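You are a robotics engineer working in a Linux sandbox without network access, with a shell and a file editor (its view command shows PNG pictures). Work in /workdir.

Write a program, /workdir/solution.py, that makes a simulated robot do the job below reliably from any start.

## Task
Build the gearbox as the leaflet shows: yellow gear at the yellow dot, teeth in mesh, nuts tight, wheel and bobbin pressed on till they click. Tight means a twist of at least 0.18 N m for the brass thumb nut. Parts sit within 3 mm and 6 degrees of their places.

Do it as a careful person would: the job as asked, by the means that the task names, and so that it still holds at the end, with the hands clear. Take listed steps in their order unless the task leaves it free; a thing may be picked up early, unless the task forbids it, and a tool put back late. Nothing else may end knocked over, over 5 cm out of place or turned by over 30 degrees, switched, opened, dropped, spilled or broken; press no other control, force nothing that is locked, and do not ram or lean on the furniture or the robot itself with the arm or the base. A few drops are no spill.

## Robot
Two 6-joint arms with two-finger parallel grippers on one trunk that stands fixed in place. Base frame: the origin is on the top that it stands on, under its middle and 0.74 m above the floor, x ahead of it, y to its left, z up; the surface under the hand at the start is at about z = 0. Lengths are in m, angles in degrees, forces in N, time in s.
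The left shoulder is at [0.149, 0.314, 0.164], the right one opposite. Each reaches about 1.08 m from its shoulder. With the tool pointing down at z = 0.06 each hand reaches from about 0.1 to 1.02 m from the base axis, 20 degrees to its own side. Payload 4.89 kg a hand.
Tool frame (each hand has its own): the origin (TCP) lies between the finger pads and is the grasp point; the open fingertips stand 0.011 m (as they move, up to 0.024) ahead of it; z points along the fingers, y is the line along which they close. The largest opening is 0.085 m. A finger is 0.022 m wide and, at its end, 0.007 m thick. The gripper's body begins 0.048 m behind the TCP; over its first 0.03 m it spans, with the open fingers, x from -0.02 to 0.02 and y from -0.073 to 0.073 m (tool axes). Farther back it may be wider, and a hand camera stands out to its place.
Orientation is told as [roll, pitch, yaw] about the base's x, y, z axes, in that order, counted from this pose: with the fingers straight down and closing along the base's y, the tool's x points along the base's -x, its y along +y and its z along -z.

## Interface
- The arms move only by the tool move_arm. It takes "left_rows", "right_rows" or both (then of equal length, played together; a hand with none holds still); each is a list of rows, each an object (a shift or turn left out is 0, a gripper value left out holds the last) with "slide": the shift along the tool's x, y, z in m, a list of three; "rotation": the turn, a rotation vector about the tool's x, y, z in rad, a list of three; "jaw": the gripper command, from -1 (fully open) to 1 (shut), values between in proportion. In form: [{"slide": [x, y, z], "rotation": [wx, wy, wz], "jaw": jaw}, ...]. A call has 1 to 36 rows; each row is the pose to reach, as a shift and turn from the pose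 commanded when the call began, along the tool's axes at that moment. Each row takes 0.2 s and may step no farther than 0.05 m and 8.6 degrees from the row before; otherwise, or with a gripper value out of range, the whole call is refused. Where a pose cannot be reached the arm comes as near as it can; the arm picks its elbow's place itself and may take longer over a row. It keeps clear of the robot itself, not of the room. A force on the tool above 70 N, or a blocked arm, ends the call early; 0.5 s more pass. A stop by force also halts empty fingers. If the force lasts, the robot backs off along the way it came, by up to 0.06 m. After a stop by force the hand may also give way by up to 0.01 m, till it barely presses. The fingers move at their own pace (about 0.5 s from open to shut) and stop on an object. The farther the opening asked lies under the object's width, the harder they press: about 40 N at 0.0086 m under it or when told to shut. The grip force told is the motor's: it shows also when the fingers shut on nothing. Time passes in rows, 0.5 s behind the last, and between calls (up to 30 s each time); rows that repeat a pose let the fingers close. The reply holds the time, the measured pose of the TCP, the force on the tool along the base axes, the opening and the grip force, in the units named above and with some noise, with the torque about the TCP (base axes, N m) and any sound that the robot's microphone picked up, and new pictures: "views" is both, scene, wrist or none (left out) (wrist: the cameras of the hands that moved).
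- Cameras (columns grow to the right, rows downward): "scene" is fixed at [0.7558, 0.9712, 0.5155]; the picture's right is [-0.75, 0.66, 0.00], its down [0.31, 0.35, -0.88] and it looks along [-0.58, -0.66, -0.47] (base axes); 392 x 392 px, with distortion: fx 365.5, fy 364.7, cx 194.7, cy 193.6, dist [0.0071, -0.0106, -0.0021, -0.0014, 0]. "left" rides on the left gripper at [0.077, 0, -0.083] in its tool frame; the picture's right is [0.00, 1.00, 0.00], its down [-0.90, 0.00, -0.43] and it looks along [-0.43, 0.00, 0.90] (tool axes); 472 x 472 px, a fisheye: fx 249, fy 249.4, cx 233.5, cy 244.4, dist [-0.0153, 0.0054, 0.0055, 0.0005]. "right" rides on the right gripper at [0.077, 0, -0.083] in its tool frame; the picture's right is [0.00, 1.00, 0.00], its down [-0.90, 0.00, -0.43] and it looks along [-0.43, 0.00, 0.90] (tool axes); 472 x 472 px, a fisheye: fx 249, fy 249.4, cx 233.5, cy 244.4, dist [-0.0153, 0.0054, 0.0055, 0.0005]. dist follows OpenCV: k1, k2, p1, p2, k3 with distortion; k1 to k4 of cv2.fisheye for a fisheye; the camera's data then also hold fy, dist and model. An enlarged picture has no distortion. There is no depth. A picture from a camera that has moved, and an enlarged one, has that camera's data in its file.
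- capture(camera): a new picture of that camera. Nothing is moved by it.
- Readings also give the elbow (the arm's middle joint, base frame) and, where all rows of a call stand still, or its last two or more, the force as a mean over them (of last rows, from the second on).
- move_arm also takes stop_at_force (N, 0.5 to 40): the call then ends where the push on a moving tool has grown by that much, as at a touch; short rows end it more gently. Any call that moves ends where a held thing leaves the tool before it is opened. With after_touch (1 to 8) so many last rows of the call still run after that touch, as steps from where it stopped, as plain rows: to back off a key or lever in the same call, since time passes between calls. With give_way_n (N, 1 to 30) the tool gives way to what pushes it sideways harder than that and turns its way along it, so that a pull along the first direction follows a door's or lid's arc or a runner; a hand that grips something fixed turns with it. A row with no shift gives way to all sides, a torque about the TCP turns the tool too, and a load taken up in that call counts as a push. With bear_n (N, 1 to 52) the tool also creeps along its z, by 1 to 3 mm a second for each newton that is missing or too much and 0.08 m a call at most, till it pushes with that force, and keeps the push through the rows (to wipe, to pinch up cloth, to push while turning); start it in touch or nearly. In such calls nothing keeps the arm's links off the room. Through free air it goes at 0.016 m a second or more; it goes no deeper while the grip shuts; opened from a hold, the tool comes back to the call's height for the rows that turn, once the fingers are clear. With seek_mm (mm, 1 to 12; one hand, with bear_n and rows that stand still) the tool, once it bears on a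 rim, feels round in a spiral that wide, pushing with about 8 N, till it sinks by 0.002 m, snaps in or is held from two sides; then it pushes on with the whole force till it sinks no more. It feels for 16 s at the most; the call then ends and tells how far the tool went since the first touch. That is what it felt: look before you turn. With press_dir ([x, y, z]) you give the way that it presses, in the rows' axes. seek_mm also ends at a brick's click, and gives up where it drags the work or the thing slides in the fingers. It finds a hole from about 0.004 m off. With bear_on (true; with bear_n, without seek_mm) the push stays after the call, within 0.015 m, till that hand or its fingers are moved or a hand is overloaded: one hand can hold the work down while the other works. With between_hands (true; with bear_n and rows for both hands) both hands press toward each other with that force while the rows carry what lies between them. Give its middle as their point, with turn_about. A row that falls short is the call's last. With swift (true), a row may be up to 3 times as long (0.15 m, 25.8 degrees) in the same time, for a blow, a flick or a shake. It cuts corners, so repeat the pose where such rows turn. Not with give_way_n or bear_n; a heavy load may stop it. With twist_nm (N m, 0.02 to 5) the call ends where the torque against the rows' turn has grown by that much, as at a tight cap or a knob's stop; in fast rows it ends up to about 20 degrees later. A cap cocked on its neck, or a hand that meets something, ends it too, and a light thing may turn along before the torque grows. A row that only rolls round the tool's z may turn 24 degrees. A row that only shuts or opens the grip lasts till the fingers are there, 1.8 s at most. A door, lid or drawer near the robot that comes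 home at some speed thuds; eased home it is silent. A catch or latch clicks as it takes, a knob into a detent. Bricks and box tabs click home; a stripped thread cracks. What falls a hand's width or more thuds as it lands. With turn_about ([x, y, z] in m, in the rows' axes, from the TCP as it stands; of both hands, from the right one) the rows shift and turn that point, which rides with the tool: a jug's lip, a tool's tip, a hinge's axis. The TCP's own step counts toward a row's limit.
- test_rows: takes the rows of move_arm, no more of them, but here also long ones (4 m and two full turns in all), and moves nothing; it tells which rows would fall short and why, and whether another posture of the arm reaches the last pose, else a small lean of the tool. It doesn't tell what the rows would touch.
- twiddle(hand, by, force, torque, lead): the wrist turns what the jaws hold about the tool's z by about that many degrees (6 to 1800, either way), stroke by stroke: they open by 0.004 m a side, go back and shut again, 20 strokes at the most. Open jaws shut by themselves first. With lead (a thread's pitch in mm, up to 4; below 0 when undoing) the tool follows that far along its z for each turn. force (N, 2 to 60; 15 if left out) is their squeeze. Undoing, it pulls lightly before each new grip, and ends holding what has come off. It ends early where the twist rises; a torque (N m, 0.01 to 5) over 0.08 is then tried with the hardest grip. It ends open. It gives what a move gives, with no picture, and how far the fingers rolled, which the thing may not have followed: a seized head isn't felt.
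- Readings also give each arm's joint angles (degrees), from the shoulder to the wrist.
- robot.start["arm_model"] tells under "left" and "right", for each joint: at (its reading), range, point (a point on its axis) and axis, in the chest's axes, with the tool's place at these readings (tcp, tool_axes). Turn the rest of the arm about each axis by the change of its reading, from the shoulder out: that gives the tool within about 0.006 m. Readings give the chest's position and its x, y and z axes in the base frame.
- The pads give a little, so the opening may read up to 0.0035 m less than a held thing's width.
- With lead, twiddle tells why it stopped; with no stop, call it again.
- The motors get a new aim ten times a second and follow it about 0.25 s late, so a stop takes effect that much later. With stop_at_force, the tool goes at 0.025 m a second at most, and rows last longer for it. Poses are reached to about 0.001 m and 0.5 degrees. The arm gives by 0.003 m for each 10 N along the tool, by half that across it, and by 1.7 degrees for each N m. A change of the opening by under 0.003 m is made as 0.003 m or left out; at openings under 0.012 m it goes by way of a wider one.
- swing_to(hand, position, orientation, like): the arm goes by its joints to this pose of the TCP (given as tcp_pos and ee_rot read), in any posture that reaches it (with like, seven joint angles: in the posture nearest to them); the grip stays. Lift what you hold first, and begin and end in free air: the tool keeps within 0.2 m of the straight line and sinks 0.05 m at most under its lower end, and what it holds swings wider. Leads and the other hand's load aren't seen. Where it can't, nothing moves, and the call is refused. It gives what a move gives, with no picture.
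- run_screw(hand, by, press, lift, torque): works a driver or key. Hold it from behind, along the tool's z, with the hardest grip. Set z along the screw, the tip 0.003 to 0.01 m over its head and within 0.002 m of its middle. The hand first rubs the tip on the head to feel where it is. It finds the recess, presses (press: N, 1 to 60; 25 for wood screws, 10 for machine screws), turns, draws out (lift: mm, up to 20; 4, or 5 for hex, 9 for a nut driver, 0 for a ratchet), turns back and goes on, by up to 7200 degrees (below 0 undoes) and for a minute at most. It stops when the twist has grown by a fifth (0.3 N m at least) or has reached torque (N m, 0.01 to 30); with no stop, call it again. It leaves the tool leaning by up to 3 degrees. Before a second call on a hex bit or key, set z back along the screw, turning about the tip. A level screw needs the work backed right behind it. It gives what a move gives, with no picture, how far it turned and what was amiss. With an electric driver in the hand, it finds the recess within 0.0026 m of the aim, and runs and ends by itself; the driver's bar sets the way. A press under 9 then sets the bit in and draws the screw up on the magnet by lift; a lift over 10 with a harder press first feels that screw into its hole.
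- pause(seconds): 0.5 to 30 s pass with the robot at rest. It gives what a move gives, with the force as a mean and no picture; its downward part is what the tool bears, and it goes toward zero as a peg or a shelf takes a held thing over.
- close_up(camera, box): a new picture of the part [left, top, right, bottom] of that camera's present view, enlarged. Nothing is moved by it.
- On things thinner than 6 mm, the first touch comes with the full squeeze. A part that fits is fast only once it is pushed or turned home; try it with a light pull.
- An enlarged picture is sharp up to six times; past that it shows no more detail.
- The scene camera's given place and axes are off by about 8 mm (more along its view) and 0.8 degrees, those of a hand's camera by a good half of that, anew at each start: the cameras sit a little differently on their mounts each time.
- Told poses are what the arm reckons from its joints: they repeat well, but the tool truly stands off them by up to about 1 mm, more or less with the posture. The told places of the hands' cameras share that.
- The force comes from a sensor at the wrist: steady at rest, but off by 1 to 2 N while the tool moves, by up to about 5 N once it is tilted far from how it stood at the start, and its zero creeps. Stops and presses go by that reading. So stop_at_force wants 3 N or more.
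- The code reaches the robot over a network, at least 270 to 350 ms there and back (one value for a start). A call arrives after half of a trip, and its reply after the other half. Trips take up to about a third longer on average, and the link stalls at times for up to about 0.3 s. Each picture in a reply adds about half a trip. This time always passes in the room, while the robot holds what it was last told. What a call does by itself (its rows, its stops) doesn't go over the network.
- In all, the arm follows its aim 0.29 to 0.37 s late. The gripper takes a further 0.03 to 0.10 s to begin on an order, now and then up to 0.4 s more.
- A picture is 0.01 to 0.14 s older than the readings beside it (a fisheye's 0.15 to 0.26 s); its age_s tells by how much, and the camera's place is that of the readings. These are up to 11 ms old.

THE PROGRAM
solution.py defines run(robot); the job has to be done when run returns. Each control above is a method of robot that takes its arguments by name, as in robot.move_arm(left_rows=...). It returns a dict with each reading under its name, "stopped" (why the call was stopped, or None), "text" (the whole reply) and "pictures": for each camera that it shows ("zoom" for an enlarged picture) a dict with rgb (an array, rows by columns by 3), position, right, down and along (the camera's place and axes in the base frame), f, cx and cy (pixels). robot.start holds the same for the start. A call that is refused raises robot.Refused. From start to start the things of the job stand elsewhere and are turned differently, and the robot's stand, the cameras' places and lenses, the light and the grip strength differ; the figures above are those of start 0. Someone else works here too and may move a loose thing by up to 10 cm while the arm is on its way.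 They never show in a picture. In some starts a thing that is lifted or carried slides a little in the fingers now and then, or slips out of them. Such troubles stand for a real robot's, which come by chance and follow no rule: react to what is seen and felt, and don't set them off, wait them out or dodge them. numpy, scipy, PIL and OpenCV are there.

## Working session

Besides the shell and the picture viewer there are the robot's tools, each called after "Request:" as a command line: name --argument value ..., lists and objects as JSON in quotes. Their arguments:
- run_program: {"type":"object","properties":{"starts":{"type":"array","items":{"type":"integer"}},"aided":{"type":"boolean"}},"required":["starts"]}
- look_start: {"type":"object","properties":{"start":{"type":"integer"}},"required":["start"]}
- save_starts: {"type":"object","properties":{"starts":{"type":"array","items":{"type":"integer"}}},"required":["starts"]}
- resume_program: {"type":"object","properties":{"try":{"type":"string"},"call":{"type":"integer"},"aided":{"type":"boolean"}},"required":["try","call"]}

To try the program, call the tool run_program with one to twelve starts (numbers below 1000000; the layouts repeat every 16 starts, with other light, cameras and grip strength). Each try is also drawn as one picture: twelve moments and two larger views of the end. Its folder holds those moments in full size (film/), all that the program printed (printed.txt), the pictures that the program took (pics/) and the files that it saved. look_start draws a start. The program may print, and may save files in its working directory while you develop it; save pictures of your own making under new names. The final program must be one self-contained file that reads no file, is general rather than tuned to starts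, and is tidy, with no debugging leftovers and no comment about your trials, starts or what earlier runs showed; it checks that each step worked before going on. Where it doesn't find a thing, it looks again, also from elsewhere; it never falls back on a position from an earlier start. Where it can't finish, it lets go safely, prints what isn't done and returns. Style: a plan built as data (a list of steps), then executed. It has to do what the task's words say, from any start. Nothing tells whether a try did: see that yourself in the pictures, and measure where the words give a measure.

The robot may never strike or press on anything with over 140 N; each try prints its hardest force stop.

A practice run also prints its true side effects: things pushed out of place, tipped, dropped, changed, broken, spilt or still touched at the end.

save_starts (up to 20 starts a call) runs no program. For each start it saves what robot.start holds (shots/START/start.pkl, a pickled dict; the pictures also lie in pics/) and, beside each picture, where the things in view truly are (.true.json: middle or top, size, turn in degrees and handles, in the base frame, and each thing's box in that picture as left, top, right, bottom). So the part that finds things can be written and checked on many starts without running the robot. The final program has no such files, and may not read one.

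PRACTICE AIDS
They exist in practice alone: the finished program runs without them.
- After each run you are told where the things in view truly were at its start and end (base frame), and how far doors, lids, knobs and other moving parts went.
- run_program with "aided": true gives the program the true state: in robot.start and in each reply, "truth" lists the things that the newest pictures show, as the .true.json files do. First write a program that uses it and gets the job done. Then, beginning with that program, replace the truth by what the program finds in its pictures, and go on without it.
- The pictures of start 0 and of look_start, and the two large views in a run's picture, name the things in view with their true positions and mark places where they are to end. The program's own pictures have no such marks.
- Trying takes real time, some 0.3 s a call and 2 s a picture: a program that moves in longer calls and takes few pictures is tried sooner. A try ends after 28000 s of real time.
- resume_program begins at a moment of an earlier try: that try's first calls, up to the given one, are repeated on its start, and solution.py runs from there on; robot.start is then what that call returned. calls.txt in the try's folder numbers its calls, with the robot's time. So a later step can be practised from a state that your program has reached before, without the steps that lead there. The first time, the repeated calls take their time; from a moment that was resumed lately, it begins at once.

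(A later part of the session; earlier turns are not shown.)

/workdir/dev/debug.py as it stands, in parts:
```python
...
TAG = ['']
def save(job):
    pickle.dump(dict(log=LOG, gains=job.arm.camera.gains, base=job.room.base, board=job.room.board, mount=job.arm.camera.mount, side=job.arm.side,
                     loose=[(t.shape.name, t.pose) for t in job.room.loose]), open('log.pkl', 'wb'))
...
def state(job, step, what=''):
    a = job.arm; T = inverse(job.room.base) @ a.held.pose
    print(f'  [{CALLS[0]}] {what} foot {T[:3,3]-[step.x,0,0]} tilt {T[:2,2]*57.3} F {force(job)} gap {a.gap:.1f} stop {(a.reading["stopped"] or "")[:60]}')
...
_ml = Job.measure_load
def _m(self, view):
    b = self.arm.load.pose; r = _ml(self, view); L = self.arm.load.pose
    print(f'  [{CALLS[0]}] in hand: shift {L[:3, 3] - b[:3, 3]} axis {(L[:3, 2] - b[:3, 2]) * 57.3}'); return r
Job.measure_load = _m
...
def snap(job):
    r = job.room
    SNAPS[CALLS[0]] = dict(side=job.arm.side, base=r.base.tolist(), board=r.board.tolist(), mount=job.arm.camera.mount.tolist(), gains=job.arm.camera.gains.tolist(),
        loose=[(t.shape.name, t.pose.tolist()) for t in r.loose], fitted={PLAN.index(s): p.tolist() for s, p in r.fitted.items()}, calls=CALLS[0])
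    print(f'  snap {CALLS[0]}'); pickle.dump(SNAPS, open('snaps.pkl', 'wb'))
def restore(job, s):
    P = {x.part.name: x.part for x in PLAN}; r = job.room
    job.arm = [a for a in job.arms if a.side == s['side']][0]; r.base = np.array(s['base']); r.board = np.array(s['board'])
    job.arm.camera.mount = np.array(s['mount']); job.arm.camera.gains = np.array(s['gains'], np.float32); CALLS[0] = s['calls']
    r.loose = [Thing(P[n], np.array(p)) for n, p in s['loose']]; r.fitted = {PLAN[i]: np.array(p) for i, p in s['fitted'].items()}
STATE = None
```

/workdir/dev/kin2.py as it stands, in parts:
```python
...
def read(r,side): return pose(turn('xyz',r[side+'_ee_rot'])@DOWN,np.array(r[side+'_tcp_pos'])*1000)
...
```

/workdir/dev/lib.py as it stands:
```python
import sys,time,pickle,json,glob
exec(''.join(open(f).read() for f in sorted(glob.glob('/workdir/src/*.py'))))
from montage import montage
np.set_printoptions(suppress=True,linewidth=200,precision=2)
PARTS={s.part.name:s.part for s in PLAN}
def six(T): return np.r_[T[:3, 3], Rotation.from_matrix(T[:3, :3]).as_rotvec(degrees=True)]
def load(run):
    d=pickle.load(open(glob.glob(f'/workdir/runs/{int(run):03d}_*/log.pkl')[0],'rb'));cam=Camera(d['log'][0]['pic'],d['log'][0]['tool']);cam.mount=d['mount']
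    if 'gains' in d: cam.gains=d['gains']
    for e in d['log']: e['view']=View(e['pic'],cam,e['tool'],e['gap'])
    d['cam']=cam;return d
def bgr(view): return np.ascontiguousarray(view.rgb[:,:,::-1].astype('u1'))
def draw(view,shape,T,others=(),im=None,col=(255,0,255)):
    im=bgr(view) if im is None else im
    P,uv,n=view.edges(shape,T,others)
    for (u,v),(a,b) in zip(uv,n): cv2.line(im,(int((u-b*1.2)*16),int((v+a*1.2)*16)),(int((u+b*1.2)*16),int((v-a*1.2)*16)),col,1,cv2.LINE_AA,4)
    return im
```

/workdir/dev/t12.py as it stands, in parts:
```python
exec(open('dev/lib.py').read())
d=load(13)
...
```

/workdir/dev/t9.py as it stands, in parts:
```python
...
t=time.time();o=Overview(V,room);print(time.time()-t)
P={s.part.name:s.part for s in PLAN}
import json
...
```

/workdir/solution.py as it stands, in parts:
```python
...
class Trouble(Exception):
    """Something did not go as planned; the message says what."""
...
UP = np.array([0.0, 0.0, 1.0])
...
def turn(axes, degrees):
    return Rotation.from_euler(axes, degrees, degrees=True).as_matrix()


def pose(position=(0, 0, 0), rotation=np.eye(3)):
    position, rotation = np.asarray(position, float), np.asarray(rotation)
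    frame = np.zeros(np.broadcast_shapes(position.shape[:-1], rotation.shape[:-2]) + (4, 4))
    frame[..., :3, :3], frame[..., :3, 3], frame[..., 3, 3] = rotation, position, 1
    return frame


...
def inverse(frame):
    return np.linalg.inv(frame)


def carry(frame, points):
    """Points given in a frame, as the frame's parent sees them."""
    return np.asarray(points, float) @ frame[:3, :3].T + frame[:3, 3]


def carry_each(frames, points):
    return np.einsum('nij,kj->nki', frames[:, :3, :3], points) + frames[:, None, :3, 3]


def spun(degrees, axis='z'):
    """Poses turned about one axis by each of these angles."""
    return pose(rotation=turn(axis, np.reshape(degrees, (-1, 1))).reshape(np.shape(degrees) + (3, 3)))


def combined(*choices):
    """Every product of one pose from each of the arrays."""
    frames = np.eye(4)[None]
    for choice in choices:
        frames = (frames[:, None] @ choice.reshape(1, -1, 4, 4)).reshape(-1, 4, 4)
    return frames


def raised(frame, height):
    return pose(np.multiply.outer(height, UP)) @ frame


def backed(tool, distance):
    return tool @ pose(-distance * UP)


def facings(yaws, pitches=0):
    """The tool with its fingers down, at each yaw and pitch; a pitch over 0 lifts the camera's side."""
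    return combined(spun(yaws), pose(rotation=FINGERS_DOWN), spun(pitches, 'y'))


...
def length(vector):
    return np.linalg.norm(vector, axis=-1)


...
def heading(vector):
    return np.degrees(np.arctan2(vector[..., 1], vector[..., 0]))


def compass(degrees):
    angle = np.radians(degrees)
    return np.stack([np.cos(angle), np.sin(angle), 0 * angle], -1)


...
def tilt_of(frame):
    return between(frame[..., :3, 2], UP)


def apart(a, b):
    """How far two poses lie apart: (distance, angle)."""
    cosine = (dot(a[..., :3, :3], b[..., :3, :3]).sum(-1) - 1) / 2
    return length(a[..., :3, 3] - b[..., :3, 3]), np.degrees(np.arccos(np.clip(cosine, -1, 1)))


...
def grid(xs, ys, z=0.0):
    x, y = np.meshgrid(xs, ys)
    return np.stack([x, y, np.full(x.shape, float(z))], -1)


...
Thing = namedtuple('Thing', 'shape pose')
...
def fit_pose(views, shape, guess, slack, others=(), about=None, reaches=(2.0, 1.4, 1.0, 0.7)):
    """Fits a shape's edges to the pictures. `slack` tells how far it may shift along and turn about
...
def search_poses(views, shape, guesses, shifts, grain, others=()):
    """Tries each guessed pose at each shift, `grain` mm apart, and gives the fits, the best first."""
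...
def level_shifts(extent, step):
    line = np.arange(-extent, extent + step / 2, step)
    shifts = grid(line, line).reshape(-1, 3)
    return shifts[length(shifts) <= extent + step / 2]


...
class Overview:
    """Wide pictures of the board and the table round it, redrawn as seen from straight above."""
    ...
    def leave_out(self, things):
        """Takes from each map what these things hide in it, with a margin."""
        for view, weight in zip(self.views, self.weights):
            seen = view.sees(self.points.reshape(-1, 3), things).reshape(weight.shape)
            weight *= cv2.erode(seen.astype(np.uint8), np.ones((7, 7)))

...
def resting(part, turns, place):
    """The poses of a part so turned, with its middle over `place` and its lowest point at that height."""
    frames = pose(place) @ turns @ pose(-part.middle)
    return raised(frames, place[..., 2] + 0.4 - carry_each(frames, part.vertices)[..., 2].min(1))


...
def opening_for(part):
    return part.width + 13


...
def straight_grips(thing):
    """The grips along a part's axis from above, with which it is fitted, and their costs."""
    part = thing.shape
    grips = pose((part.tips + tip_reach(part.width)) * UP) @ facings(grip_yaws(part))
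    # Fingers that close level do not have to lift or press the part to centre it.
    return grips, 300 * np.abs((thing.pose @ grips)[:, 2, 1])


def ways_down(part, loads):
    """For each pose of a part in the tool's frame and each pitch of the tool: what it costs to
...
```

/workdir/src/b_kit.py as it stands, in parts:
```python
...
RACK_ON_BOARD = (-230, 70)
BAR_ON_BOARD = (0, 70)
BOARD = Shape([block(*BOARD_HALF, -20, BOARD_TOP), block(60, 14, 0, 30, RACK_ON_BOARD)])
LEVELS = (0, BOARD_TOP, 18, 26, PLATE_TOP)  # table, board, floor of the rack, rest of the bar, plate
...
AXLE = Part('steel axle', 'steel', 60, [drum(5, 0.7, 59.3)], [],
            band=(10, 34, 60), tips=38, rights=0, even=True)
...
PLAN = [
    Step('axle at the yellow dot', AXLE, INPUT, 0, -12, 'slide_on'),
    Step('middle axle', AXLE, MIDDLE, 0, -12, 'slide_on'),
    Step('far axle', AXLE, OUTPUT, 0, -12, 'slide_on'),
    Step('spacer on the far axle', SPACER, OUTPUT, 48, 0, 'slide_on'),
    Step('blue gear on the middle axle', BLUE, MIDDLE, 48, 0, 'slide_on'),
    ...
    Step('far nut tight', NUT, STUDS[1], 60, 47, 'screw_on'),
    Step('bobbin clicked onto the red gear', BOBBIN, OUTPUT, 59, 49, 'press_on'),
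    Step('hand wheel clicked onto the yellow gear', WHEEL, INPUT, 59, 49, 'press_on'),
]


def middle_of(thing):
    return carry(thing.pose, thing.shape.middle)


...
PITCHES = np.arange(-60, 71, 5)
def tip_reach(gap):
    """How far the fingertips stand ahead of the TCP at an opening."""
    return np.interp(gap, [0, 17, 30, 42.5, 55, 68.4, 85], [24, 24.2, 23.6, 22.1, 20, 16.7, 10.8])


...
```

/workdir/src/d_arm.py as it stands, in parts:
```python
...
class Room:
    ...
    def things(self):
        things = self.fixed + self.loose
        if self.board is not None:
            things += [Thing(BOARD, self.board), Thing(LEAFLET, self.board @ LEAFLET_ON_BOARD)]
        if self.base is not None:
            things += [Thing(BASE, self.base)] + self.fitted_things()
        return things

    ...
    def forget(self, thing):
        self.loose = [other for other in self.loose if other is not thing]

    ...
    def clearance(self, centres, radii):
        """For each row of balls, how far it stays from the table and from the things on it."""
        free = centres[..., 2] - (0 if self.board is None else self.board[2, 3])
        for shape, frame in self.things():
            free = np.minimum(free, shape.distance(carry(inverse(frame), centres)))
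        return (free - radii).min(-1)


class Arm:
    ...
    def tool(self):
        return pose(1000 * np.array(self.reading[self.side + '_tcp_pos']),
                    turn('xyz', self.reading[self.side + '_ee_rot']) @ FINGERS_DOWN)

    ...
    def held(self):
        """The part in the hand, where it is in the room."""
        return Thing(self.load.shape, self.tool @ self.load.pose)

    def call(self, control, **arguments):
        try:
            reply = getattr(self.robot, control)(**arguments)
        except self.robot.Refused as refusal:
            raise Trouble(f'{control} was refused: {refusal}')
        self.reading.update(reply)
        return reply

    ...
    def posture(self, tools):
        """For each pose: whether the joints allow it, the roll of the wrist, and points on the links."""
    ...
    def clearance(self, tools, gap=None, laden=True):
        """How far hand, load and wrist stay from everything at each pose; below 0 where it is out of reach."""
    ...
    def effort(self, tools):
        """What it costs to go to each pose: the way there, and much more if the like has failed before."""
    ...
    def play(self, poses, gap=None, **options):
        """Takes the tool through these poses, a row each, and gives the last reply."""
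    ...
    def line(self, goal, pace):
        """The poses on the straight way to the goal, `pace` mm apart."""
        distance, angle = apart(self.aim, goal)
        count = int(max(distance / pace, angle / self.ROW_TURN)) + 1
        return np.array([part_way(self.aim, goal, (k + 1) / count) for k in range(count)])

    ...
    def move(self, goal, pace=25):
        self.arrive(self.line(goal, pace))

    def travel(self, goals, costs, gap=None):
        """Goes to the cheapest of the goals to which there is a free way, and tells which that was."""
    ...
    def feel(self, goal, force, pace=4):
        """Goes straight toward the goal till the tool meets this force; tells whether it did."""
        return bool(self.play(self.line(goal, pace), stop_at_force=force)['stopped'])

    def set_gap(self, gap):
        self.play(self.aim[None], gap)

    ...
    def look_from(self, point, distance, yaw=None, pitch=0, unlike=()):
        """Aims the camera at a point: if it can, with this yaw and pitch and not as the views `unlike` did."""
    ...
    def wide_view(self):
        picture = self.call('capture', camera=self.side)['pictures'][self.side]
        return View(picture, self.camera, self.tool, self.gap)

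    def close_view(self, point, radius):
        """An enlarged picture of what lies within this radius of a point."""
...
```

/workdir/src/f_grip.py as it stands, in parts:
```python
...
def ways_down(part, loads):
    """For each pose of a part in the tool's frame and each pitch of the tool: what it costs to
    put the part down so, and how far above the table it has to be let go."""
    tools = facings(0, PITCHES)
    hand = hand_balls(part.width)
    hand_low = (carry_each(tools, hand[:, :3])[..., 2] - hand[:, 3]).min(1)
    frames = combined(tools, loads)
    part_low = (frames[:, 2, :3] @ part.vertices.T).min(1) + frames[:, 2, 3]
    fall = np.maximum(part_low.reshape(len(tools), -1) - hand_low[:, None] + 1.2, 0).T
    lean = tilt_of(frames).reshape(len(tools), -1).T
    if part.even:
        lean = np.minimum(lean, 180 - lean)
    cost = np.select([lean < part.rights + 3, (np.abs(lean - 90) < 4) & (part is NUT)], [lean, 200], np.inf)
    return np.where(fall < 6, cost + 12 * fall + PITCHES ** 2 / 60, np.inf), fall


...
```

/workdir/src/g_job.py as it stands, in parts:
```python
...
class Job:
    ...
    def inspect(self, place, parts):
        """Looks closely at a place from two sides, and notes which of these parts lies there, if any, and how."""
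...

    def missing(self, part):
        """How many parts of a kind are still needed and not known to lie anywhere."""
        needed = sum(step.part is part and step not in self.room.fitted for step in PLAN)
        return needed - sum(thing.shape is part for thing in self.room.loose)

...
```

```bash
cd /workdir && python3 - <<'E'
p='src/g_job.py';s=open(p).read()
a=s.index('    def missing(self, part)')
s=s[:a]+'''    def stock(self, part):
        return [thing for thing in self.room.loose if thing.shape is part]

    def missing(self, part):
        """How many parts of a kind are still needed and not known to lie anywhere."""
        return sum(step.part is part and step not in self.room.fitted for step in PLAN) - len(self.stock(part))

    def overview(self, y, yaw):
        views = []
        for x in (-330, -165, 0, 165, 330):
            self.arm.look_from(carry(self.room.board, (x, y, 0)), 300, heading(self.room.board[:3, 0]) + yaw, 25)
            views.append(self.arm.wide_view())
        return Overview(views, self.room)

    def take_stock(self, y, yaw):
        """Looks over the table from along the line y of the board, then closely at what may be missing parts."""
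        overview = self.overview(y, yaw)
        for colour in ('teal', 'red', 'blue', 'green', 'yellow', 'steel', 'black', 'white'):
            parts = [part for part in PARTS if part.colour == colour and self.missing(part) > 0]
            places = overview.places(colour, sum(map(self.missing, parts)) + 2) if parts else []
            if AXLE in parts:
                places = list(carry(self.room.board, RACK_HOLES))[:self.missing(AXLE)] + places
            for place in places:
                wanted = [part for part in parts if self.missing(part) > 0]
                if wanted and all(length((middle_of(thing) - place)[:2]) > 14 for thing in self.room.loose):
                    overview.leave_out(self.inspect(place, wanted))

    def search(self, parts):
        """Takes stock from one side after another, till none of these parts is missing."""
        for y, yaw in ((20, 90), (-120, 0), (-40, 180)):
            if any(self.missing(part) > 0 for part in parts):
                self.take_stock(y, yaw)

    # Handling parts

    def choose_grips(self, thing):
        """The grips of a thing that the hand can take, with their costs and the poses from which they begin."""
        arm, part = self.arm, thing.shape
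        for kind in (straight_grips, slanted_grips):
            grips, costs = kind(thing)
            tools = thing.pose @ grips
            costs = costs + arm.effort(tools) / 4 + (180 - tilt_of(tools)) ** 2 / 60
            costs[~arm.posture(tools)[0]] = np.inf
            order = np.argsort(costs)[:min(np.isfinite(costs).sum(), 1500)]
            grips, costs, tools = grips[order], costs[order], tools[order]
            depth = tip_reach(part.width) - carry_each(inverse(grips), part.vertices)[..., 2].min(1)
            hovers = tools @ pose(np.outer(-depth - 18, UP))
            free = np.min([arm.clearance(tools, part.width + 5), arm.clearance(tools, opening_for(part)),
                           arm.clearance((tools + hovers) / 2, opening_for(part)),
                           arm.clearance(hovers, opening_for(part)) - 4], 0)
            costs = np.where(free > 0.8, costs + 30 / np.maximum(free, 0.8) + arm.effort(hovers) / 4, np.inf)
            if costs.min(initial=np.inf) < (250 if kind is straight_grips else np.inf):
                return grips, costs, hovers
        raise Trouble(f'the {part.name} lies where the hand cannot take it')

    def pick(self, thing):
        arm, part = self.arm, thing.shape
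        self.last_seen = middle_of(thing)
        try:
            grips, costs, hovers = self.choose_grips(thing)
            choice = arm.travel(hovers, costs, opening_for(part))
        finally:
            self.room.forget(thing)
        view, others = arm.close_view(middle_of(thing), part.extent + 12), self.room.things()
        rough = search_poses([view], part, [thing.pose], level_shifts(12, 1), 1.5, others)[0].pose
        fit = fit_pose([view], part, rough, (1, 1, 0, 0, 0, 0), others, pose(middle_of(thing)))
        if fit.support < 0.35 or apart(fit.pose, thing.pose)[0] > 3.5:
            raise Trouble(f'the {part.name} is no longer where it was seen')
        goal = fit.pose @ grips[choice]
        arm.feel(goal, 6)
        if apart(arm.tool, goal)[0] > 2.5:
            arm.shunned.append(hovers[choice])
            arm.move(hovers[choice])
            raise Trouble(f'the fingers met something on their way to the {part.name}')
        arm.set_gap(0)
        if not arm.fits(part):
            raise Trouble(f'the fingers did not close on the {part.name}')
        arm.load = Thing(part, inverse(arm.tool) @ fit.pose)
        arm.move(raised(arm.aim, 25), 8)

    def spare_places(self, part):
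        """Bare spots on the table beside the board, where a part can be taken with the straight grip."""
        spots = carry(self.room.board, grid(np.arange(-400, 401, 40), np.arange(-200, 41, 40)).reshape(-1, 3))
        spots = spots[self.room.clearance(spots[:, None] + 200 * UP, 0) > 100]
        probes = (spots[:, None] + 8 * UP + np.r_[[0 * UP], (part.extent + 30) * compass(np.arange(0, 360, 20))])
        spots = spots[self.room.clearance(probes, 0) > 7]
        grips = straight_grips(Thing(part, pose()))[0]
        reached = self.arm.clearance(combined(pose(spots), grips), opening_for(part), laden=False) > 0.8
        return spots[reached.reshape(len(spots), -1).mean(1) > 0.4]

    def set_down(self):
        """Puts the held part on a bare spot, as near to upright as the grip allows, and looks how it lies."""
        arm, part = self.arm, self.arm.load.shape
        costs, falls = (column[0] for column in ways_down(part, arm.load.pose[None]))
        ways = [way for way in np.argsort(costs)[:4] if np.isfinite(costs[way])]
        spots = self.spare_places(part)
        if not ways or not len(spots):
            raise Trouble(f'the {part.name} cannot be put down')
        choices = list(itertools.product(range(len(spots)), range(0, 360, 30), ways))
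        spot, yaw, way = np.array(choices).T
        turns = facings(np.arange(0, 360, 30), PITCHES).reshape(12, -1, 4, 4)[yaw // 30, way] @ arm.load.pose
        turns[:, :3, 3] = 0
        goals = resting(part, turns, spots[spot] + np.outer(falls[way], UP)) @ inverse(arm.load.pose)
        hovers = raised(goals, 25)
        free = np.minimum(arm.clearance(goals, opening_for(part), laden=False), arm.clearance(hovers) - 14)
        away = length(spots - self.room.base[:3, 3])[spot]
        choice = arm.travel(hovers, np.where(free > 0.3, 4 * costs[way] + arm.effort(hovers) + away / 2, np.inf))
        self.measure_load()
        lowest = carry(arm.held.pose, part.vertices)[:, 2].min() - 0.4
        fall = falls[way[choice]]
        arm.feel(raised(arm.aim, spots[0, 2] - lowest + (fall or -2)), 4)
        self.last_seen = middle_of(arm.held)
        arm.load = None
        arm.set_gap(opening_for(part))
        arm.move(raised(backed(arm.aim, part.height), 12), 12)
        self.inspect(self.last_seen, [part])

    def fetch(self, part):
        """Ends with a part of this kind in the hand, in a grip with which it can be fitted."""
        arm = self.arm
        for _ in range(5):
            if not arm.load:
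                self.search([part])
                if not self.stock(part):
                    raise Trouble(f'no {part.name} is to be seen')
                self.pick(min(self.stock(part), key=lambda thing: length(middle_of(thing) - arm.tool[:3, 3])))
            if part is AXLE or tilt_of(arm.load.pose) > 177:
                return
            self.set_down()
        raise Trouble(f'the {part.name} would not stand up')

    def measure_load(self):
        """Finds how the part sits in the fingers."""
        arm, part = self.arm, self.arm.load.shape
        view = arm.close_view(middle_of(arm.held), part.extent + 15)
        slack = (1.5, 1, 0.3, 0.4, 1, 2 if part.period else 0)
        others = self.room.things()
        rough = search_poses([view], part, [arm.held.pose], level_shifts(3, 0.5), 1, others)[0].pose
        about = pose(carry(rough, (part.tips + 4) * UP), arm.tool[:3, :3])
        fit = fit_pose([view], part, rough, slack, others, about, (1.2, 0.8, 0.6))
        arm.load = Thing(part, inverse(arm.tool) @ fit.pose)
        return fit

    def place_of(self, step, height, spin):
        return self.room.base @ pose((step.x, 0, height)) @ spun(spin)

    def bring(self, step):
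        """Takes the held part over its place and lines it up there."""
        arm = self.arm
        across = heading((inverse(self.room.base) @ arm.tool)[:3, 1]) - heading((inverse(self.room.base) @ arm.held.pose)[:3, 0])
        spins = np.arange(0, 360, step.part.period) if step.part.period else np.arange(0, 360, 15) - across
        tools = self.place_of(step, step.mouth + self.HOVER, spins) @ inverse(arm.load.pose)
        seated = raised(tools, step.seat - step.mouth - self.HOVER)
        costs = arm.effort(tools) + 400 * np.abs(tools[:, :3, 1] @ self.room.base[:3, 0])
        free = np.minimum(arm.clearance(seated, opening_for(step.part), laden=False), arm.clearance(tools))
        spin = spins[arm.travel(tools, np.where(free > 0.5, costs, np.inf))]
        self.measure_load()
        arm.move(self.place_of(step, step.mouth + 3, spin) @ inverse(arm.load.pose))

    def height_over_seat(self, step):
        return (inverse(self.room.base) @ self.arm.held.pose)[2, 3] - step.seat

    def release(self, step):
        arm = self.arm
        place = inverse(self.room.base) @ arm.held.pose
        self.room.fitted[step] = pose((step.x, 0, step.seat), turn('z', heading(place[:3, 0])))
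        arm.load = None
        arm.set_gap(opening_for(step.part))
        arm.move(raised(arm.tool, 75 - step.seat - step.part.tips), 15)
'''
open(p,'w').write(s)
p='src/b_kit.py';s=open(p).read()
s=s.replace("BAR_ON_BOARD = (0, 70)\n","RACK_HOLES = [(x, 70, 0) for x in (-275, -230, -185)]\nBAR_ON_BOARD = (0, 70)\n")
s=s.replace("59, 49, 'press_on'),\n]\n","59, 49, 'press_on'),\n]\nPARTS = list(dict.fromkeys(step.part for step in PLAN))\n")
open(p,'w').write(s)
p='src/d_arm.py';s=open(p).read()
s=s.replace('''    def call(self, control''','''    def fits(self, part):
        """Whether the opening is that of a grip on this part."""
        return -4.5 < self.gap - part.width < 2.5

    def call(self, control''')
open(p,'w').write(s)
p='dev/debug.py';s=open(p).read()
s=s.replace("def _m(self, view):","def _m(self):").replace("r = _ml(self, view)","r = _ml(self)").replace("* 57.3}'); return r","* 57.3} support {r.support:.2f}'); return r")
open(p,'w').write(s)
p='dev/lib.py';s=open(p).read()
s=s.replace("PARTS={s.part.name:s.part for s in PLAN}","P={s.part.name:s.part for s in PLAN}")
open(p,'w').write(s)
E
cat > dev/x4.py <<'E'
def say(r): print('   TEXT', r['text'][:r['text'].find('left_tcp')][:700].replace('\n', ' | '), {k: r[k] for k in r if 'left' not in k and 'right' not in k and k not in ('text', 'pictures', 'chest axes', 'chest position')})
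def run(robot):
    start = pickle.load(open('/workdir/shots/8/start.pkl', 'rb')) if False else None
    print([k for k in robot.start], list(robot.start['pictures']))
    job = resumed(robot); arm = job.arm; room = job.room
    try:
        for step in PLAN:
            if step in room.fitted: continue
            TAG[0] = step.label; print(step.label)
            for k in range(3):
                try:
                    job.fetch(step.part); job.bring(step); state(job, step, 'hover'); break
                except Trouble as e:
                    print('TROUBLE', e); arm.load = None; arm.aim = arm.tool; arm.set_gap(60)
            arm.feel(raised(arm.aim, -job.height_over_seat(step) - 8), 6); state(job, step, 'felt'); say(arm.reading)
            if step.way == 'screw_on':
                for k in range(8):
                    r = arm.call('twiddle', hand=arm.side, by=720, force=15, torque=0.25, lead=1.0); arm.aim = arm.tool; say(r); state(job, step, 'twiddled')
                    v = arm.close_view(middle_of(arm.held), 35)
                    if r['stopped'] or job.height_over_seat(step) < -1: break
            if step.way == 'press_on':
                for f in (15, 25, 40):
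                    r = arm.play(arm.line(raised(arm.aim, -25), 2), stop_at_force=f); say(r); state(job, step, 'pressed')
                    v = arm.close_view(middle_of(arm.held), 40)
                    if 'click' in r['text']: break
            job.release(step); snap(job)
        for yaw in (0, 90, 180):
            arm.look_from(room.base[:3, 3] + 40 * UP, 230, heading(room.base[:3, 0]) + yaw, -20); arm.close_view(room.base[:3, 3] + 40 * UP, 130)
    except Exception: traceback.print_exc(file=__import__('sys').stdout)
    save(job)
E
cat >> dev/debug.py <<'E'
def resumed(robot):
    class Stand:
        def __getattr__(s, k): return getattr(robot, k)
    r = Stand(); r.start = dict(robot.start); r.start['pictures'] = {}
    r.start.setdefault('arm_model', STATE['arm_model'])
    for side in ('left', 'right'): r.start['pictures'][side] = robot.capture(camera=side)['pictures'][side]
    job = Job(r); restore(job, STATE); CALLS[0] += 2
    return job
E
cat > build.sh <<'E'
#!/bin/bash
# build.sh -> the final program;  build.sh x1 [run call] -> with dev/debug.py and dev/x1.py (and the state of a snapshot)
cd /workdir
if [ -z "$1" ]; then cat src/*.py > solution.py; else cat src/*.py dev/debug.py dev/$1.py > solution.py; fi
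if [ -n "$2" ]; then python3 - <<P >> solution.py
import pickle,glob,json
f=glob.glob('runs/%03d_*'%$2)[0];s=pickle.load(open(f+'/snaps.pkl','rb'))[$3]
s['arm_model']=json.loads(json.dumps(pickle.load(open('shots/8/start.pkl','rb'))['arm_model'],default=lambda a:a.tolist()))
print('STATE =',s)
P
fi
python3 -m py_compile solution.py && wc -l solution.py
E
./build.sh x4 13 200
```

```text
1431 solution.py
```

Request:
resume_program --try "013_start8" --call 200

```text
start 8: the program ran to its end; ended at 748 s after 167 calls; force stops 0; side effects: none; picture: runs/014_start8/film.png
truly, at the start (base frame, m): steel axle middle [0.148, -0.014, 0.048], turned -45.0 degrees; steel axle middle [0.18, -0.046, 0.048], turned -45.0 degrees; steel axle middle [0.212, -0.078, 0.048], turned -45.0 degrees; small yellow gear middle [0.166, -0.138, 0.044], turned -45.0 degrees; blue double gear middle [0.463, -0.35, 0.027], turned -45.0 degrees; white spacer middle [0.289, -0.476, 0.006], turned -92.0 degrees; white spacer middle [0.091, -0.134, 0.02], turned 96.0 degrees; large red gear middle [0.468, -0.454, 0.038], turned -45.0 degrees; teal bridge bar middle [0.343, -0.209, 0.03], turned -45.0 degrees; brass thumb nut middle [0.111, -0.214, 0.022], turned 131.0 degrees; brass thumb nut middle [0.398, -0.498, 0.022], turned 27.0 degrees; black hand wheel middle [0.106, -0.078, 0.023], turned -45.0 degrees; green bobbin middle [0.541, -0.399, 0.029], turned -45.0 degrees; gearbox leaflet middle [0.431, -0.064, 0.133], turned -46.0 degrees
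truly, at the end (base frame, m): steel axle middle [0.264, -0.278, 0.048], turned -90.0 degrees; small yellow gear middle [0.232, -0.245, 0.06], turned -81.0 degrees; blue double gear middle [0.264, -0.277, 0.043], turned -44.0 degrees; white spacer middle [0.295, -0.309, 0.036], turned -78.0 degrees; white spacer middle [0.264, -0.277, 0.062], turned 66.0 degrees; large red gear middle [0.295, -0.309, 0.066], turned -27.0 degrees; teal bridge bar middle [0.269, -0.283, 0.073], turned -45.0 degrees; brass thumb nut middle [0.322, -0.569, 0.012], turned -150.0 degrees; brass thumb nut middle [0.398, -0.498, 0.022], turned 27.0 degrees; black hand wheel middle [0.106, -0.078, 0.023], turned -45.0 degrees; green bobbin middle [0.513, -0.389, 0.029], turned -40.0 degrees; gearbox base middle [0.269, -0.283, 0.052], turned -45.0 degrees; gearbox kit board middle [0.294, -0.258, 0.015], turned -45.0 degrees
[ 0.52 -0.28 20.56] gap 26.0
  [288] in hand: shift [-0.06  0.55 -0.13] axis [-0.   -0.    0.61] support 0.86
  [295] inspect [ 322. -568.   12.] ['brass thumb nut'] -> [('brass thumb nut', array([ 322.2 , -568.19,   12.5 ]), 89.7)] [0.37, 0.68] 1.9
TROUBLE the brass thumb nut would not stand up
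  [301] picked brass thumb nut slant 90 tool tilt 0 middle [ 0.74 -0.41 20.51] gap 26.0
  [303] in hand: shift [0.24 0.65 0.14] axis [-0.   -0.    0.12] support 0.88
  [310] inspect [ 323. -569.   13.] ['brass thumb nut'] -> [('brass thumb nut', array([ 322.92, -568.96,   12.39]), 89.7)] [0.38, 0.68] 3.0
  [315] picked brass thumb nut slant 90 tool tilt 0 middle [ 0.92  0.55 20.81] gap 26.0
  [317] in hand: shift [-0.2  -0.26  0.09] axis [ 0.   -0.   -0.04] support 0.88
  [324] inspect [ 322. -570.   12.] ['brass thumb nut'] -> [('brass thumb nut', array([ 321.72, -569.92,   12.21]), 89.6)] [0.37, 0.69] 2.5
  [329] picked brass thumb nut slant 90 tool tilt 0 middle [ 0.64 -0.42 20.6 ] gap 26.0
  [331] in hand: shift [-0.06  0.68  0.06] axis [-0.    0.   -0.01] support 0.87
  [338] inspect [ 323. -569.   12.] ['brass thumb nut'] -> [('brass thumb nut', array([ 322.41, -568.88,   12.07]), 89.7)] [0.37, 0.67] 2.9
  [343] picked brass thumb nut slant 90 tool tilt 0 middle [ 0.74 -0.07 21.03] gap 26.0
  [345] in hand: shift [-0.42  0.34  0.  ] axis [-0.    0.   -0.17] support 0.87
  [352] inspect [ 323. -570.   12.] ['brass thumb nut'] -> [('brass thumb nut', array([ 322.62, -569.12,   12.53]), 89.6)] [0.36, 0.68] 2.9
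  [357] picked brass thumb nut slant 90 tool tilt 1 middle [ 0.77 -0.04 21.67] gap 26.0
  [359] in hand: shift [-0.19  0.3   0.03] axis [0.   0.   0.03] support 0.87
  [366] inspect [ 322. -570.   12.] ['brass thumb nut'] -> [('brass thumb nut', array([ 322.27, -569.55,   12.54]), 89.7)] [0.38, 0.68] 1.9
TROUBLE the brass thumb nut would not stand up
Traceback (most recent call last):
  File "solution.py", line 1415, in run
    arm.feel(raised(arm.aim, -job.height_over_seat(step) - 8), 6); state(job, step, 'felt'); say(arm.reading)
                              ~~~~~~~~~~~~~~~~~~~~^^^^^^
  File "solution.py", line 1328, in height_over_seat
    return (inverse(self.room.base) @ self.arm.held.pose)[2, 3] - step.seat
                                      ^^^^^^^^^^^^^
  File "solution.py", line 728, in held
    return Thing(self.load.shape, self.tool @ self.load.pose)
                 ^^^^^^^^^^^^^^^
AttributeError: 'NoneType' object has no attribute 'shape'
```

```bash
cd /workdir; ls runs | tail -1; cut -c1-900 runs/014*/printed.txt
```

```text
014_start8
['stopped', 'text', 'time', 'left_tcp_pos', 'left_ee_rot', 'left_force', 'left_wrist_torque', 'left_finger_gap', 'left_finger_force', 'left_joint angles', 'left_elbow', 'right_tcp_pos', 'right_ee_rot', 'right_force', 'right_wrist_torque', 'right_finger_gap', 'right_finger_force', 'right_joint angles', 'right_elbow', "right joints allow a turn about the tool's z of", 'chest position', 'chest axes', 'pictures', 'arm_model'] []
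nut tight at the yellow dot
  [207] picked brass thumb nut slant 10 tool tilt 10 middle [ 0.13  0.23 18.66] gap 24.8
TROUBLE a move did not arrive (stopped in row 6 (right hand): the held thing left the tool; the commanded pose is now the measured one)
  [224] inspect [  98. -241.    8.] ['brass thumb nut'] -> [('brass thumb nut', array([  99.54, -239.71,   12.72]), 89.2)] [0.27, 0.64] 2.9
  [229] picked brass thumb nut slant 120 tool tilt 31 middle [-4.95 -0.2  17.97] gap 26.0
  [232] in hand: shift [0.24 0.36 0.21] axis [ 0.07 -0.03 -0.13] support 0.69
  [239] inspect [ 321. -569.   13.] ['brass thumb nut'] -> [('brass thumb nut', array([ 321.27, -568.96,   12.25]), 89.7)] [0.37, 0.68] 2.1
  [244] picked brass thumb nut slant 90 tool tilt 0 middle [ 0.56 -0.18 20.75] gap 26.0
  [246] in hand: shift [-0.13  0.43  0.1 ] axis [ 0.   -0.   -0.14] support 0.88
  [253] inspect [ 323. -570.   12.] ['brass thumb nut'] -> [('brass thumb nut', array([ 322.8 , -569.69,   12.54]), 89.6)] [0.37, 0.67] 1.9
  [258] picked brass thumb nut slant 90 tool tilt 0 middle [ 0.68  0.04 20.87] gap 26.0
  [260] in hand: shift [-0.18  0.19  0.1 ] axis [-0.   -0.    0.02] support 0.88
  [267] inspect [ 322. -569.   12.] ['brass thumb nut'] -> [('brass thumb nut', array([ 322.04, -569.08,   12.37]), 89.5)] [0.36, 0.67] 1.9
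  [272] picked brass thumb nut slant 90 tool tilt 0 middle [ 0.97 -0.18 20.84] gap 26.0
  [274] in hand: shift [-0.29  0.43  0.02] axis [0.   0.   0.16] support 0.88
  [281] inspect [ 322. -570.   12.] ['brass thumb nut'] -> [('brass thumb nut', array([ 322.07, -570.1 ,   11.76]), 88.7)] [0.37, 0.69] 2.2
  [286] picked brass thumb nut slant 90 tool tilt 1 middle [ 0.52 -0.28 20.56] gap 26.0
  [288] in hand: shift [-0.06  0.55 -0.13] axis [-0.   -0.    0.61] support 0.86
  [295] inspect [ 322. -568.   12.] ['brass thumb nut'] -> [('brass thumb nut', array([ 322.2 , -568.19,   12.5 ]), 89.7)] [0.37, 0.68] 1.9
TROUBLE the brass thumb nut would not stand up
  [301] picked brass thumb nut slant 90 tool tilt 0 middle [ 0.74 -0.41 20.51] gap 26.0
  [303] in hand: shift [0.24 0.65 0.14] axis [-0.   -0.    0.12] support 0.88
  [310] inspect [ 323. -569.   13.] ['brass thumb nut'] -> [('brass thumb nut', array([ 322.92, -568.96,   12.39]), 89.7)] [0.38, 0.68] 3.0
  [315] picked brass thumb nut slant 90 tool tilt 0 middle [ 0.92  0.55 20.81] gap 26.0
  [317] in hand: shift [-0.2  -0.26  0.09] axis [ 0.   -0.   -0.04] support 0.88
  [324] inspect [ 322. -570.   12.] ['brass thumb nut'] -> [('brass thumb nut', array([ 321.72, -569.92,   12.21]), 89.6)] [0.37, 0.69] 2.5
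  [329] picked brass thumb nut slant 90 tool tilt 0 middle [ 0.64 -0.42 20.6 ] gap 26.0
  [331] in hand: shift [-0.06  0.68  0.06] axis [-0.    0.   -0.01] support 0.87
  [338] inspect [ 323. -569.   12.] ['brass thumb nut'] -> [('brass thumb nut', array([ 322.41, -568.88,   12.07]), 89.7)] [0.37, 0.67] 2.9
  [343] picked brass thumb nut slant 90 tool tilt 0 middle [ 0.74 -0.07 21.03] gap 26.0
  [345] in hand: shift [-0.42  0.34  0.  ] axis [-0.    0.   -0.17] support 0.87
  [352] inspect [ 323. -570.   12.] ['brass thumb nut'] -> [('brass thumb nut', array([ 322.62, -569.12,   12.53]), 89.6)] [0.36, 0.68] 2.9
  [357] picked brass thumb nut slant 90 tool tilt 1 middle [ 0.77 -0.04 21.67] gap 26.0
  [359] in hand: shift [-0.19  0.3   0.03] axis [0.   0.   0.03] support 0.87
  [366] inspect [ 322. -570.   12.] ['brass thumb nut'] -> [('brass thumb nut', array([ 322.27, -569.55,   12.54]), 89.7)] [0.38, 0.68] 1.9
TROUBLE the brass thumb nut would not stand up
Traceback (most recent call last):
  File "solution.py", line 1415, in run
    arm.feel(raised(arm.aim, -job.height_over_seat(step) - 8), 6); state(job, step, 'felt'); say(arm.reading)
                              ~~~~~~~~~~~~~~~~~~~~^^^^^^
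  File "solution.py", line 1328, in height_over_seat
    return (inverse(self.room.base) @ self.arm.held.pose)[2, 3] - step.seat
                                      ^^^^^^^^^^^^^
  File "solution.py", line 728, in held
    return Thing(self.load.shape, self.tool @ self.load.pose)
                 ^^^^^^^^^^^^^^^
AttributeError: 'NoneType' object has no attribute 'shape'
```

```bash
cd /workdir && sed -i 's/\[lean, 200\]/[lean, 700]/' src/f_grip.py && sed -i "s/    start = pickle.*//; s/    print(\[k for k in robot.start.*//" dev/x4.py && ./build.sh x4 13 200; python3 dev/t8.py | tail -10
```

```text
1431 solution.py
white spacer 1067 885 163 slant 10 tool 10 [-6.    0.   21.15] down 10 2.0 0.0 23 1.2
brass thumb nut 1500 1176 164 slant 10 tool 10 [-3.43  0.   19.25] down 10 2.0 0.0 15 1.9
brass thumb nut 288 238 997 slant 135 tool 45 [-4.23 -0.   20.52] down -45 748.0 1.2 15 0.7
white spacer 468 428 225 slant 70 tool 20 [ 3.    0.   21.15] down -45 59.0 0.0 19 0.4
brass thumb nut 1070 985 238 slant 55 tool 35 [ 5.05  0.   20.22] down -45 44.0 0.0 11 0.7
steel axle 764 615 291 slant 85 tool 5 [16.94 -0.   24.1 ] down -60 inf 0.0 9 0.5
white spacer 294 171 197 slant 25 tool 25 [-6.   -0.   21.15] down 20 12.0 0.0 24 0.7
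small yellow gear 553 522 216 slant 65 tool 35 [12.06  0.   25.38] down -60 65.0 0.0 8 0.5
large red gear 403 386 241 slant 70 tool 52 [10.44  0.   23.14] down -55 65.0 0.0 9 0.6
the blue double gear lies where the hand cannot take it
```

Request:
resume_program --try "013_start8" --call 200

```text
start 8: the program ran to its end; ended at 878 s after 92 calls; force stops 0; side effects: none; picture: runs/015_start8/film.png
truly, at the start (base frame, m): steel axle middle [0.148, -0.014, 0.048], turned -45.0 degrees; steel axle middle [0.18, -0.046, 0.048], turned -45.0 degrees; steel axle middle [0.212, -0.078, 0.048], turned -45.0 degrees; small yellow gear middle [0.166, -0.138, 0.044], turned -45.0 degrees; blue double gear middle [0.463, -0.35, 0.027], turned -45.0 degrees; white spacer middle [0.289, -0.476, 0.006], turned -92.0 degrees; white spacer middle [0.091, -0.134, 0.02], turned 96.0 degrees; large red gear middle [0.468, -0.454, 0.038], turned -45.0 degrees; teal bridge bar middle [0.343, -0.209, 0.03], turned -45.0 degrees; brass thumb nut middle [0.111, -0.214, 0.022], turned 131.0 degrees; brass thumb nut middle [0.398, -0.498, 0.022], turned 27.0 degrees; black hand wheel middle [0.106, -0.078, 0.023], turned -45.0 degrees; green bobbin middle [0.541, -0.399, 0.029], turned -45.0 degrees; gearbox leaflet middle [0.431, -0.064, 0.133], turned -46.0 degrees
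truly, at the end (base frame, m): blue double gear middle [0.264, -0.277, 0.043], turned -46.0 degrees; large red gear middle [0.295, -0.309, 0.066], turned -27.0 degrees; teal bridge bar middle [0.269, -0.283, 0.073], turned -45.0 degrees; brass thumb nut middle [0.198, -0.212, 0.085], turned 112.0 degrees; brass thumb nut middle [0.339, -0.353, 0.085], turned 99.0 degrees; black hand wheel middle [0.232, -0.245, 0.088], turned -9.0 degrees; green bobbin middle [0.295, -0.309, 0.094], turned -40.0 degrees; gearbox base middle [0.269, -0.282, 0.052], turned -45.0 degrees; gearbox kit board middle [0.293, -0.258, 0.015], turned -45.0 degrees; gearbox leaflet middle [0.431, -0.064, 0.133], turned -46.0 degrees
.18], 'range': [[-170.0, 170.0], [-95.0, 112.0], [0.0, 0.0], [2.0, 164.0], [-66.0, 273.0], [-170.0, 170.0], [-175.0, 175.0]], 'point': [[0.06, -0.42, 0.0], [0.1395, -0.3072, 0.0], [0.1395, -0.3072, 0.0], [0.0496, -0.4041, 0.4247], [0.3652, -0.6265, 0.3563], [0.4383, -0.5226, 0.3563], [0.5201, -0.5803, 0.2563]], 'axis': [[0.0, 0.0, 1.0], [0.576, 0.8175, 0.0], [0.0, 0.0, 0.0], [0.576, 0.8175, 0.0], [-0.576, -0.8175, 0.0], [-0.8175, 0.576, -0.0004], [0.0003, -0.0002, -1.0]], 'slides': [False, False, False, False, False, False, False], 'tcp': [0.5201, -0.5803, 0.1143], 'tool_axes': [[-1.0, -0.0002, -0.0003], [-0.0002, 1.0, -0.0002], [0.0003, -0.0002, -1.0]]}}, '5.57 times; it has an f, cx and cy of its own': '', '3.93 times; it has an f, cx and cy of its own': '', '5.12 times; it has an f, cx and cy of its own': '', '5.43 times; it has an f, cx and cy of its own': '', '4.02 times; it has an f, cx and cy of its own': '', 'fingers rolled': 720.0, 'strokes': 6, '3.38 times; it has an f, cx and cy of its own': '', '3.94 times; it has an f, cx and cy of its own': '', '4.25 times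; it has an f, cx and cy of its own': '', '2.75 times; it has an f, cx and cy of its own': '', '2.65 times; it has an f, cx and cy of its own': '', 'heard': 'snap', '4.71 times; it has an f, cx and cy of its own': '', '3.37 times; it has an f, cx and cy of its own': ''}
   TEXT time: 851.6 |  {'stopped': "stopped in row 5 (right hand): the force on the tool changed by as much as was asked; the commanded pose now lies on the row's line, as far along as the tool got", 'time': 851.6, 'heard': 'snap'}
  [278] pressed foot [-0.36  0.56 48.61] tilt [0.01 0.11] F [-2.05 -0.35 -1.3 ] gap 33.6 stop stopped in row 5 (right hand): the force on the tool changed
   TEXT time: 854.2 |  {'stopped': "stopped in row 7 (right hand): the force on the tool changed by as much as was asked; the commanded pose now lies on the row's line, as far along as the tool got", 'time': 854.2}
  [280] pressed foot [ 0.04  0.49 48.51] tilt [-0.09  0.11] F [-1.84 -0.71  1.  ] gap 33.6 stop stopped in row 7 (right hand): the force on the tool changed
   TEXT time: 857.9 |  {'stopped': "stopped in row 12 (right hand): the force on the tool changed by as much as was asked; the commanded pose now lies on the row's line, as far along as the tool got", 'time': 857.9}
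  [282] pressed foot [ 0.51  0.91 42.31] tilt [-0.19  0.11] F [-0.99 -0.99  1.  ] gap 33.6 stop stopped in row 12 (right hand): the force on the tool change
  snap 285
```

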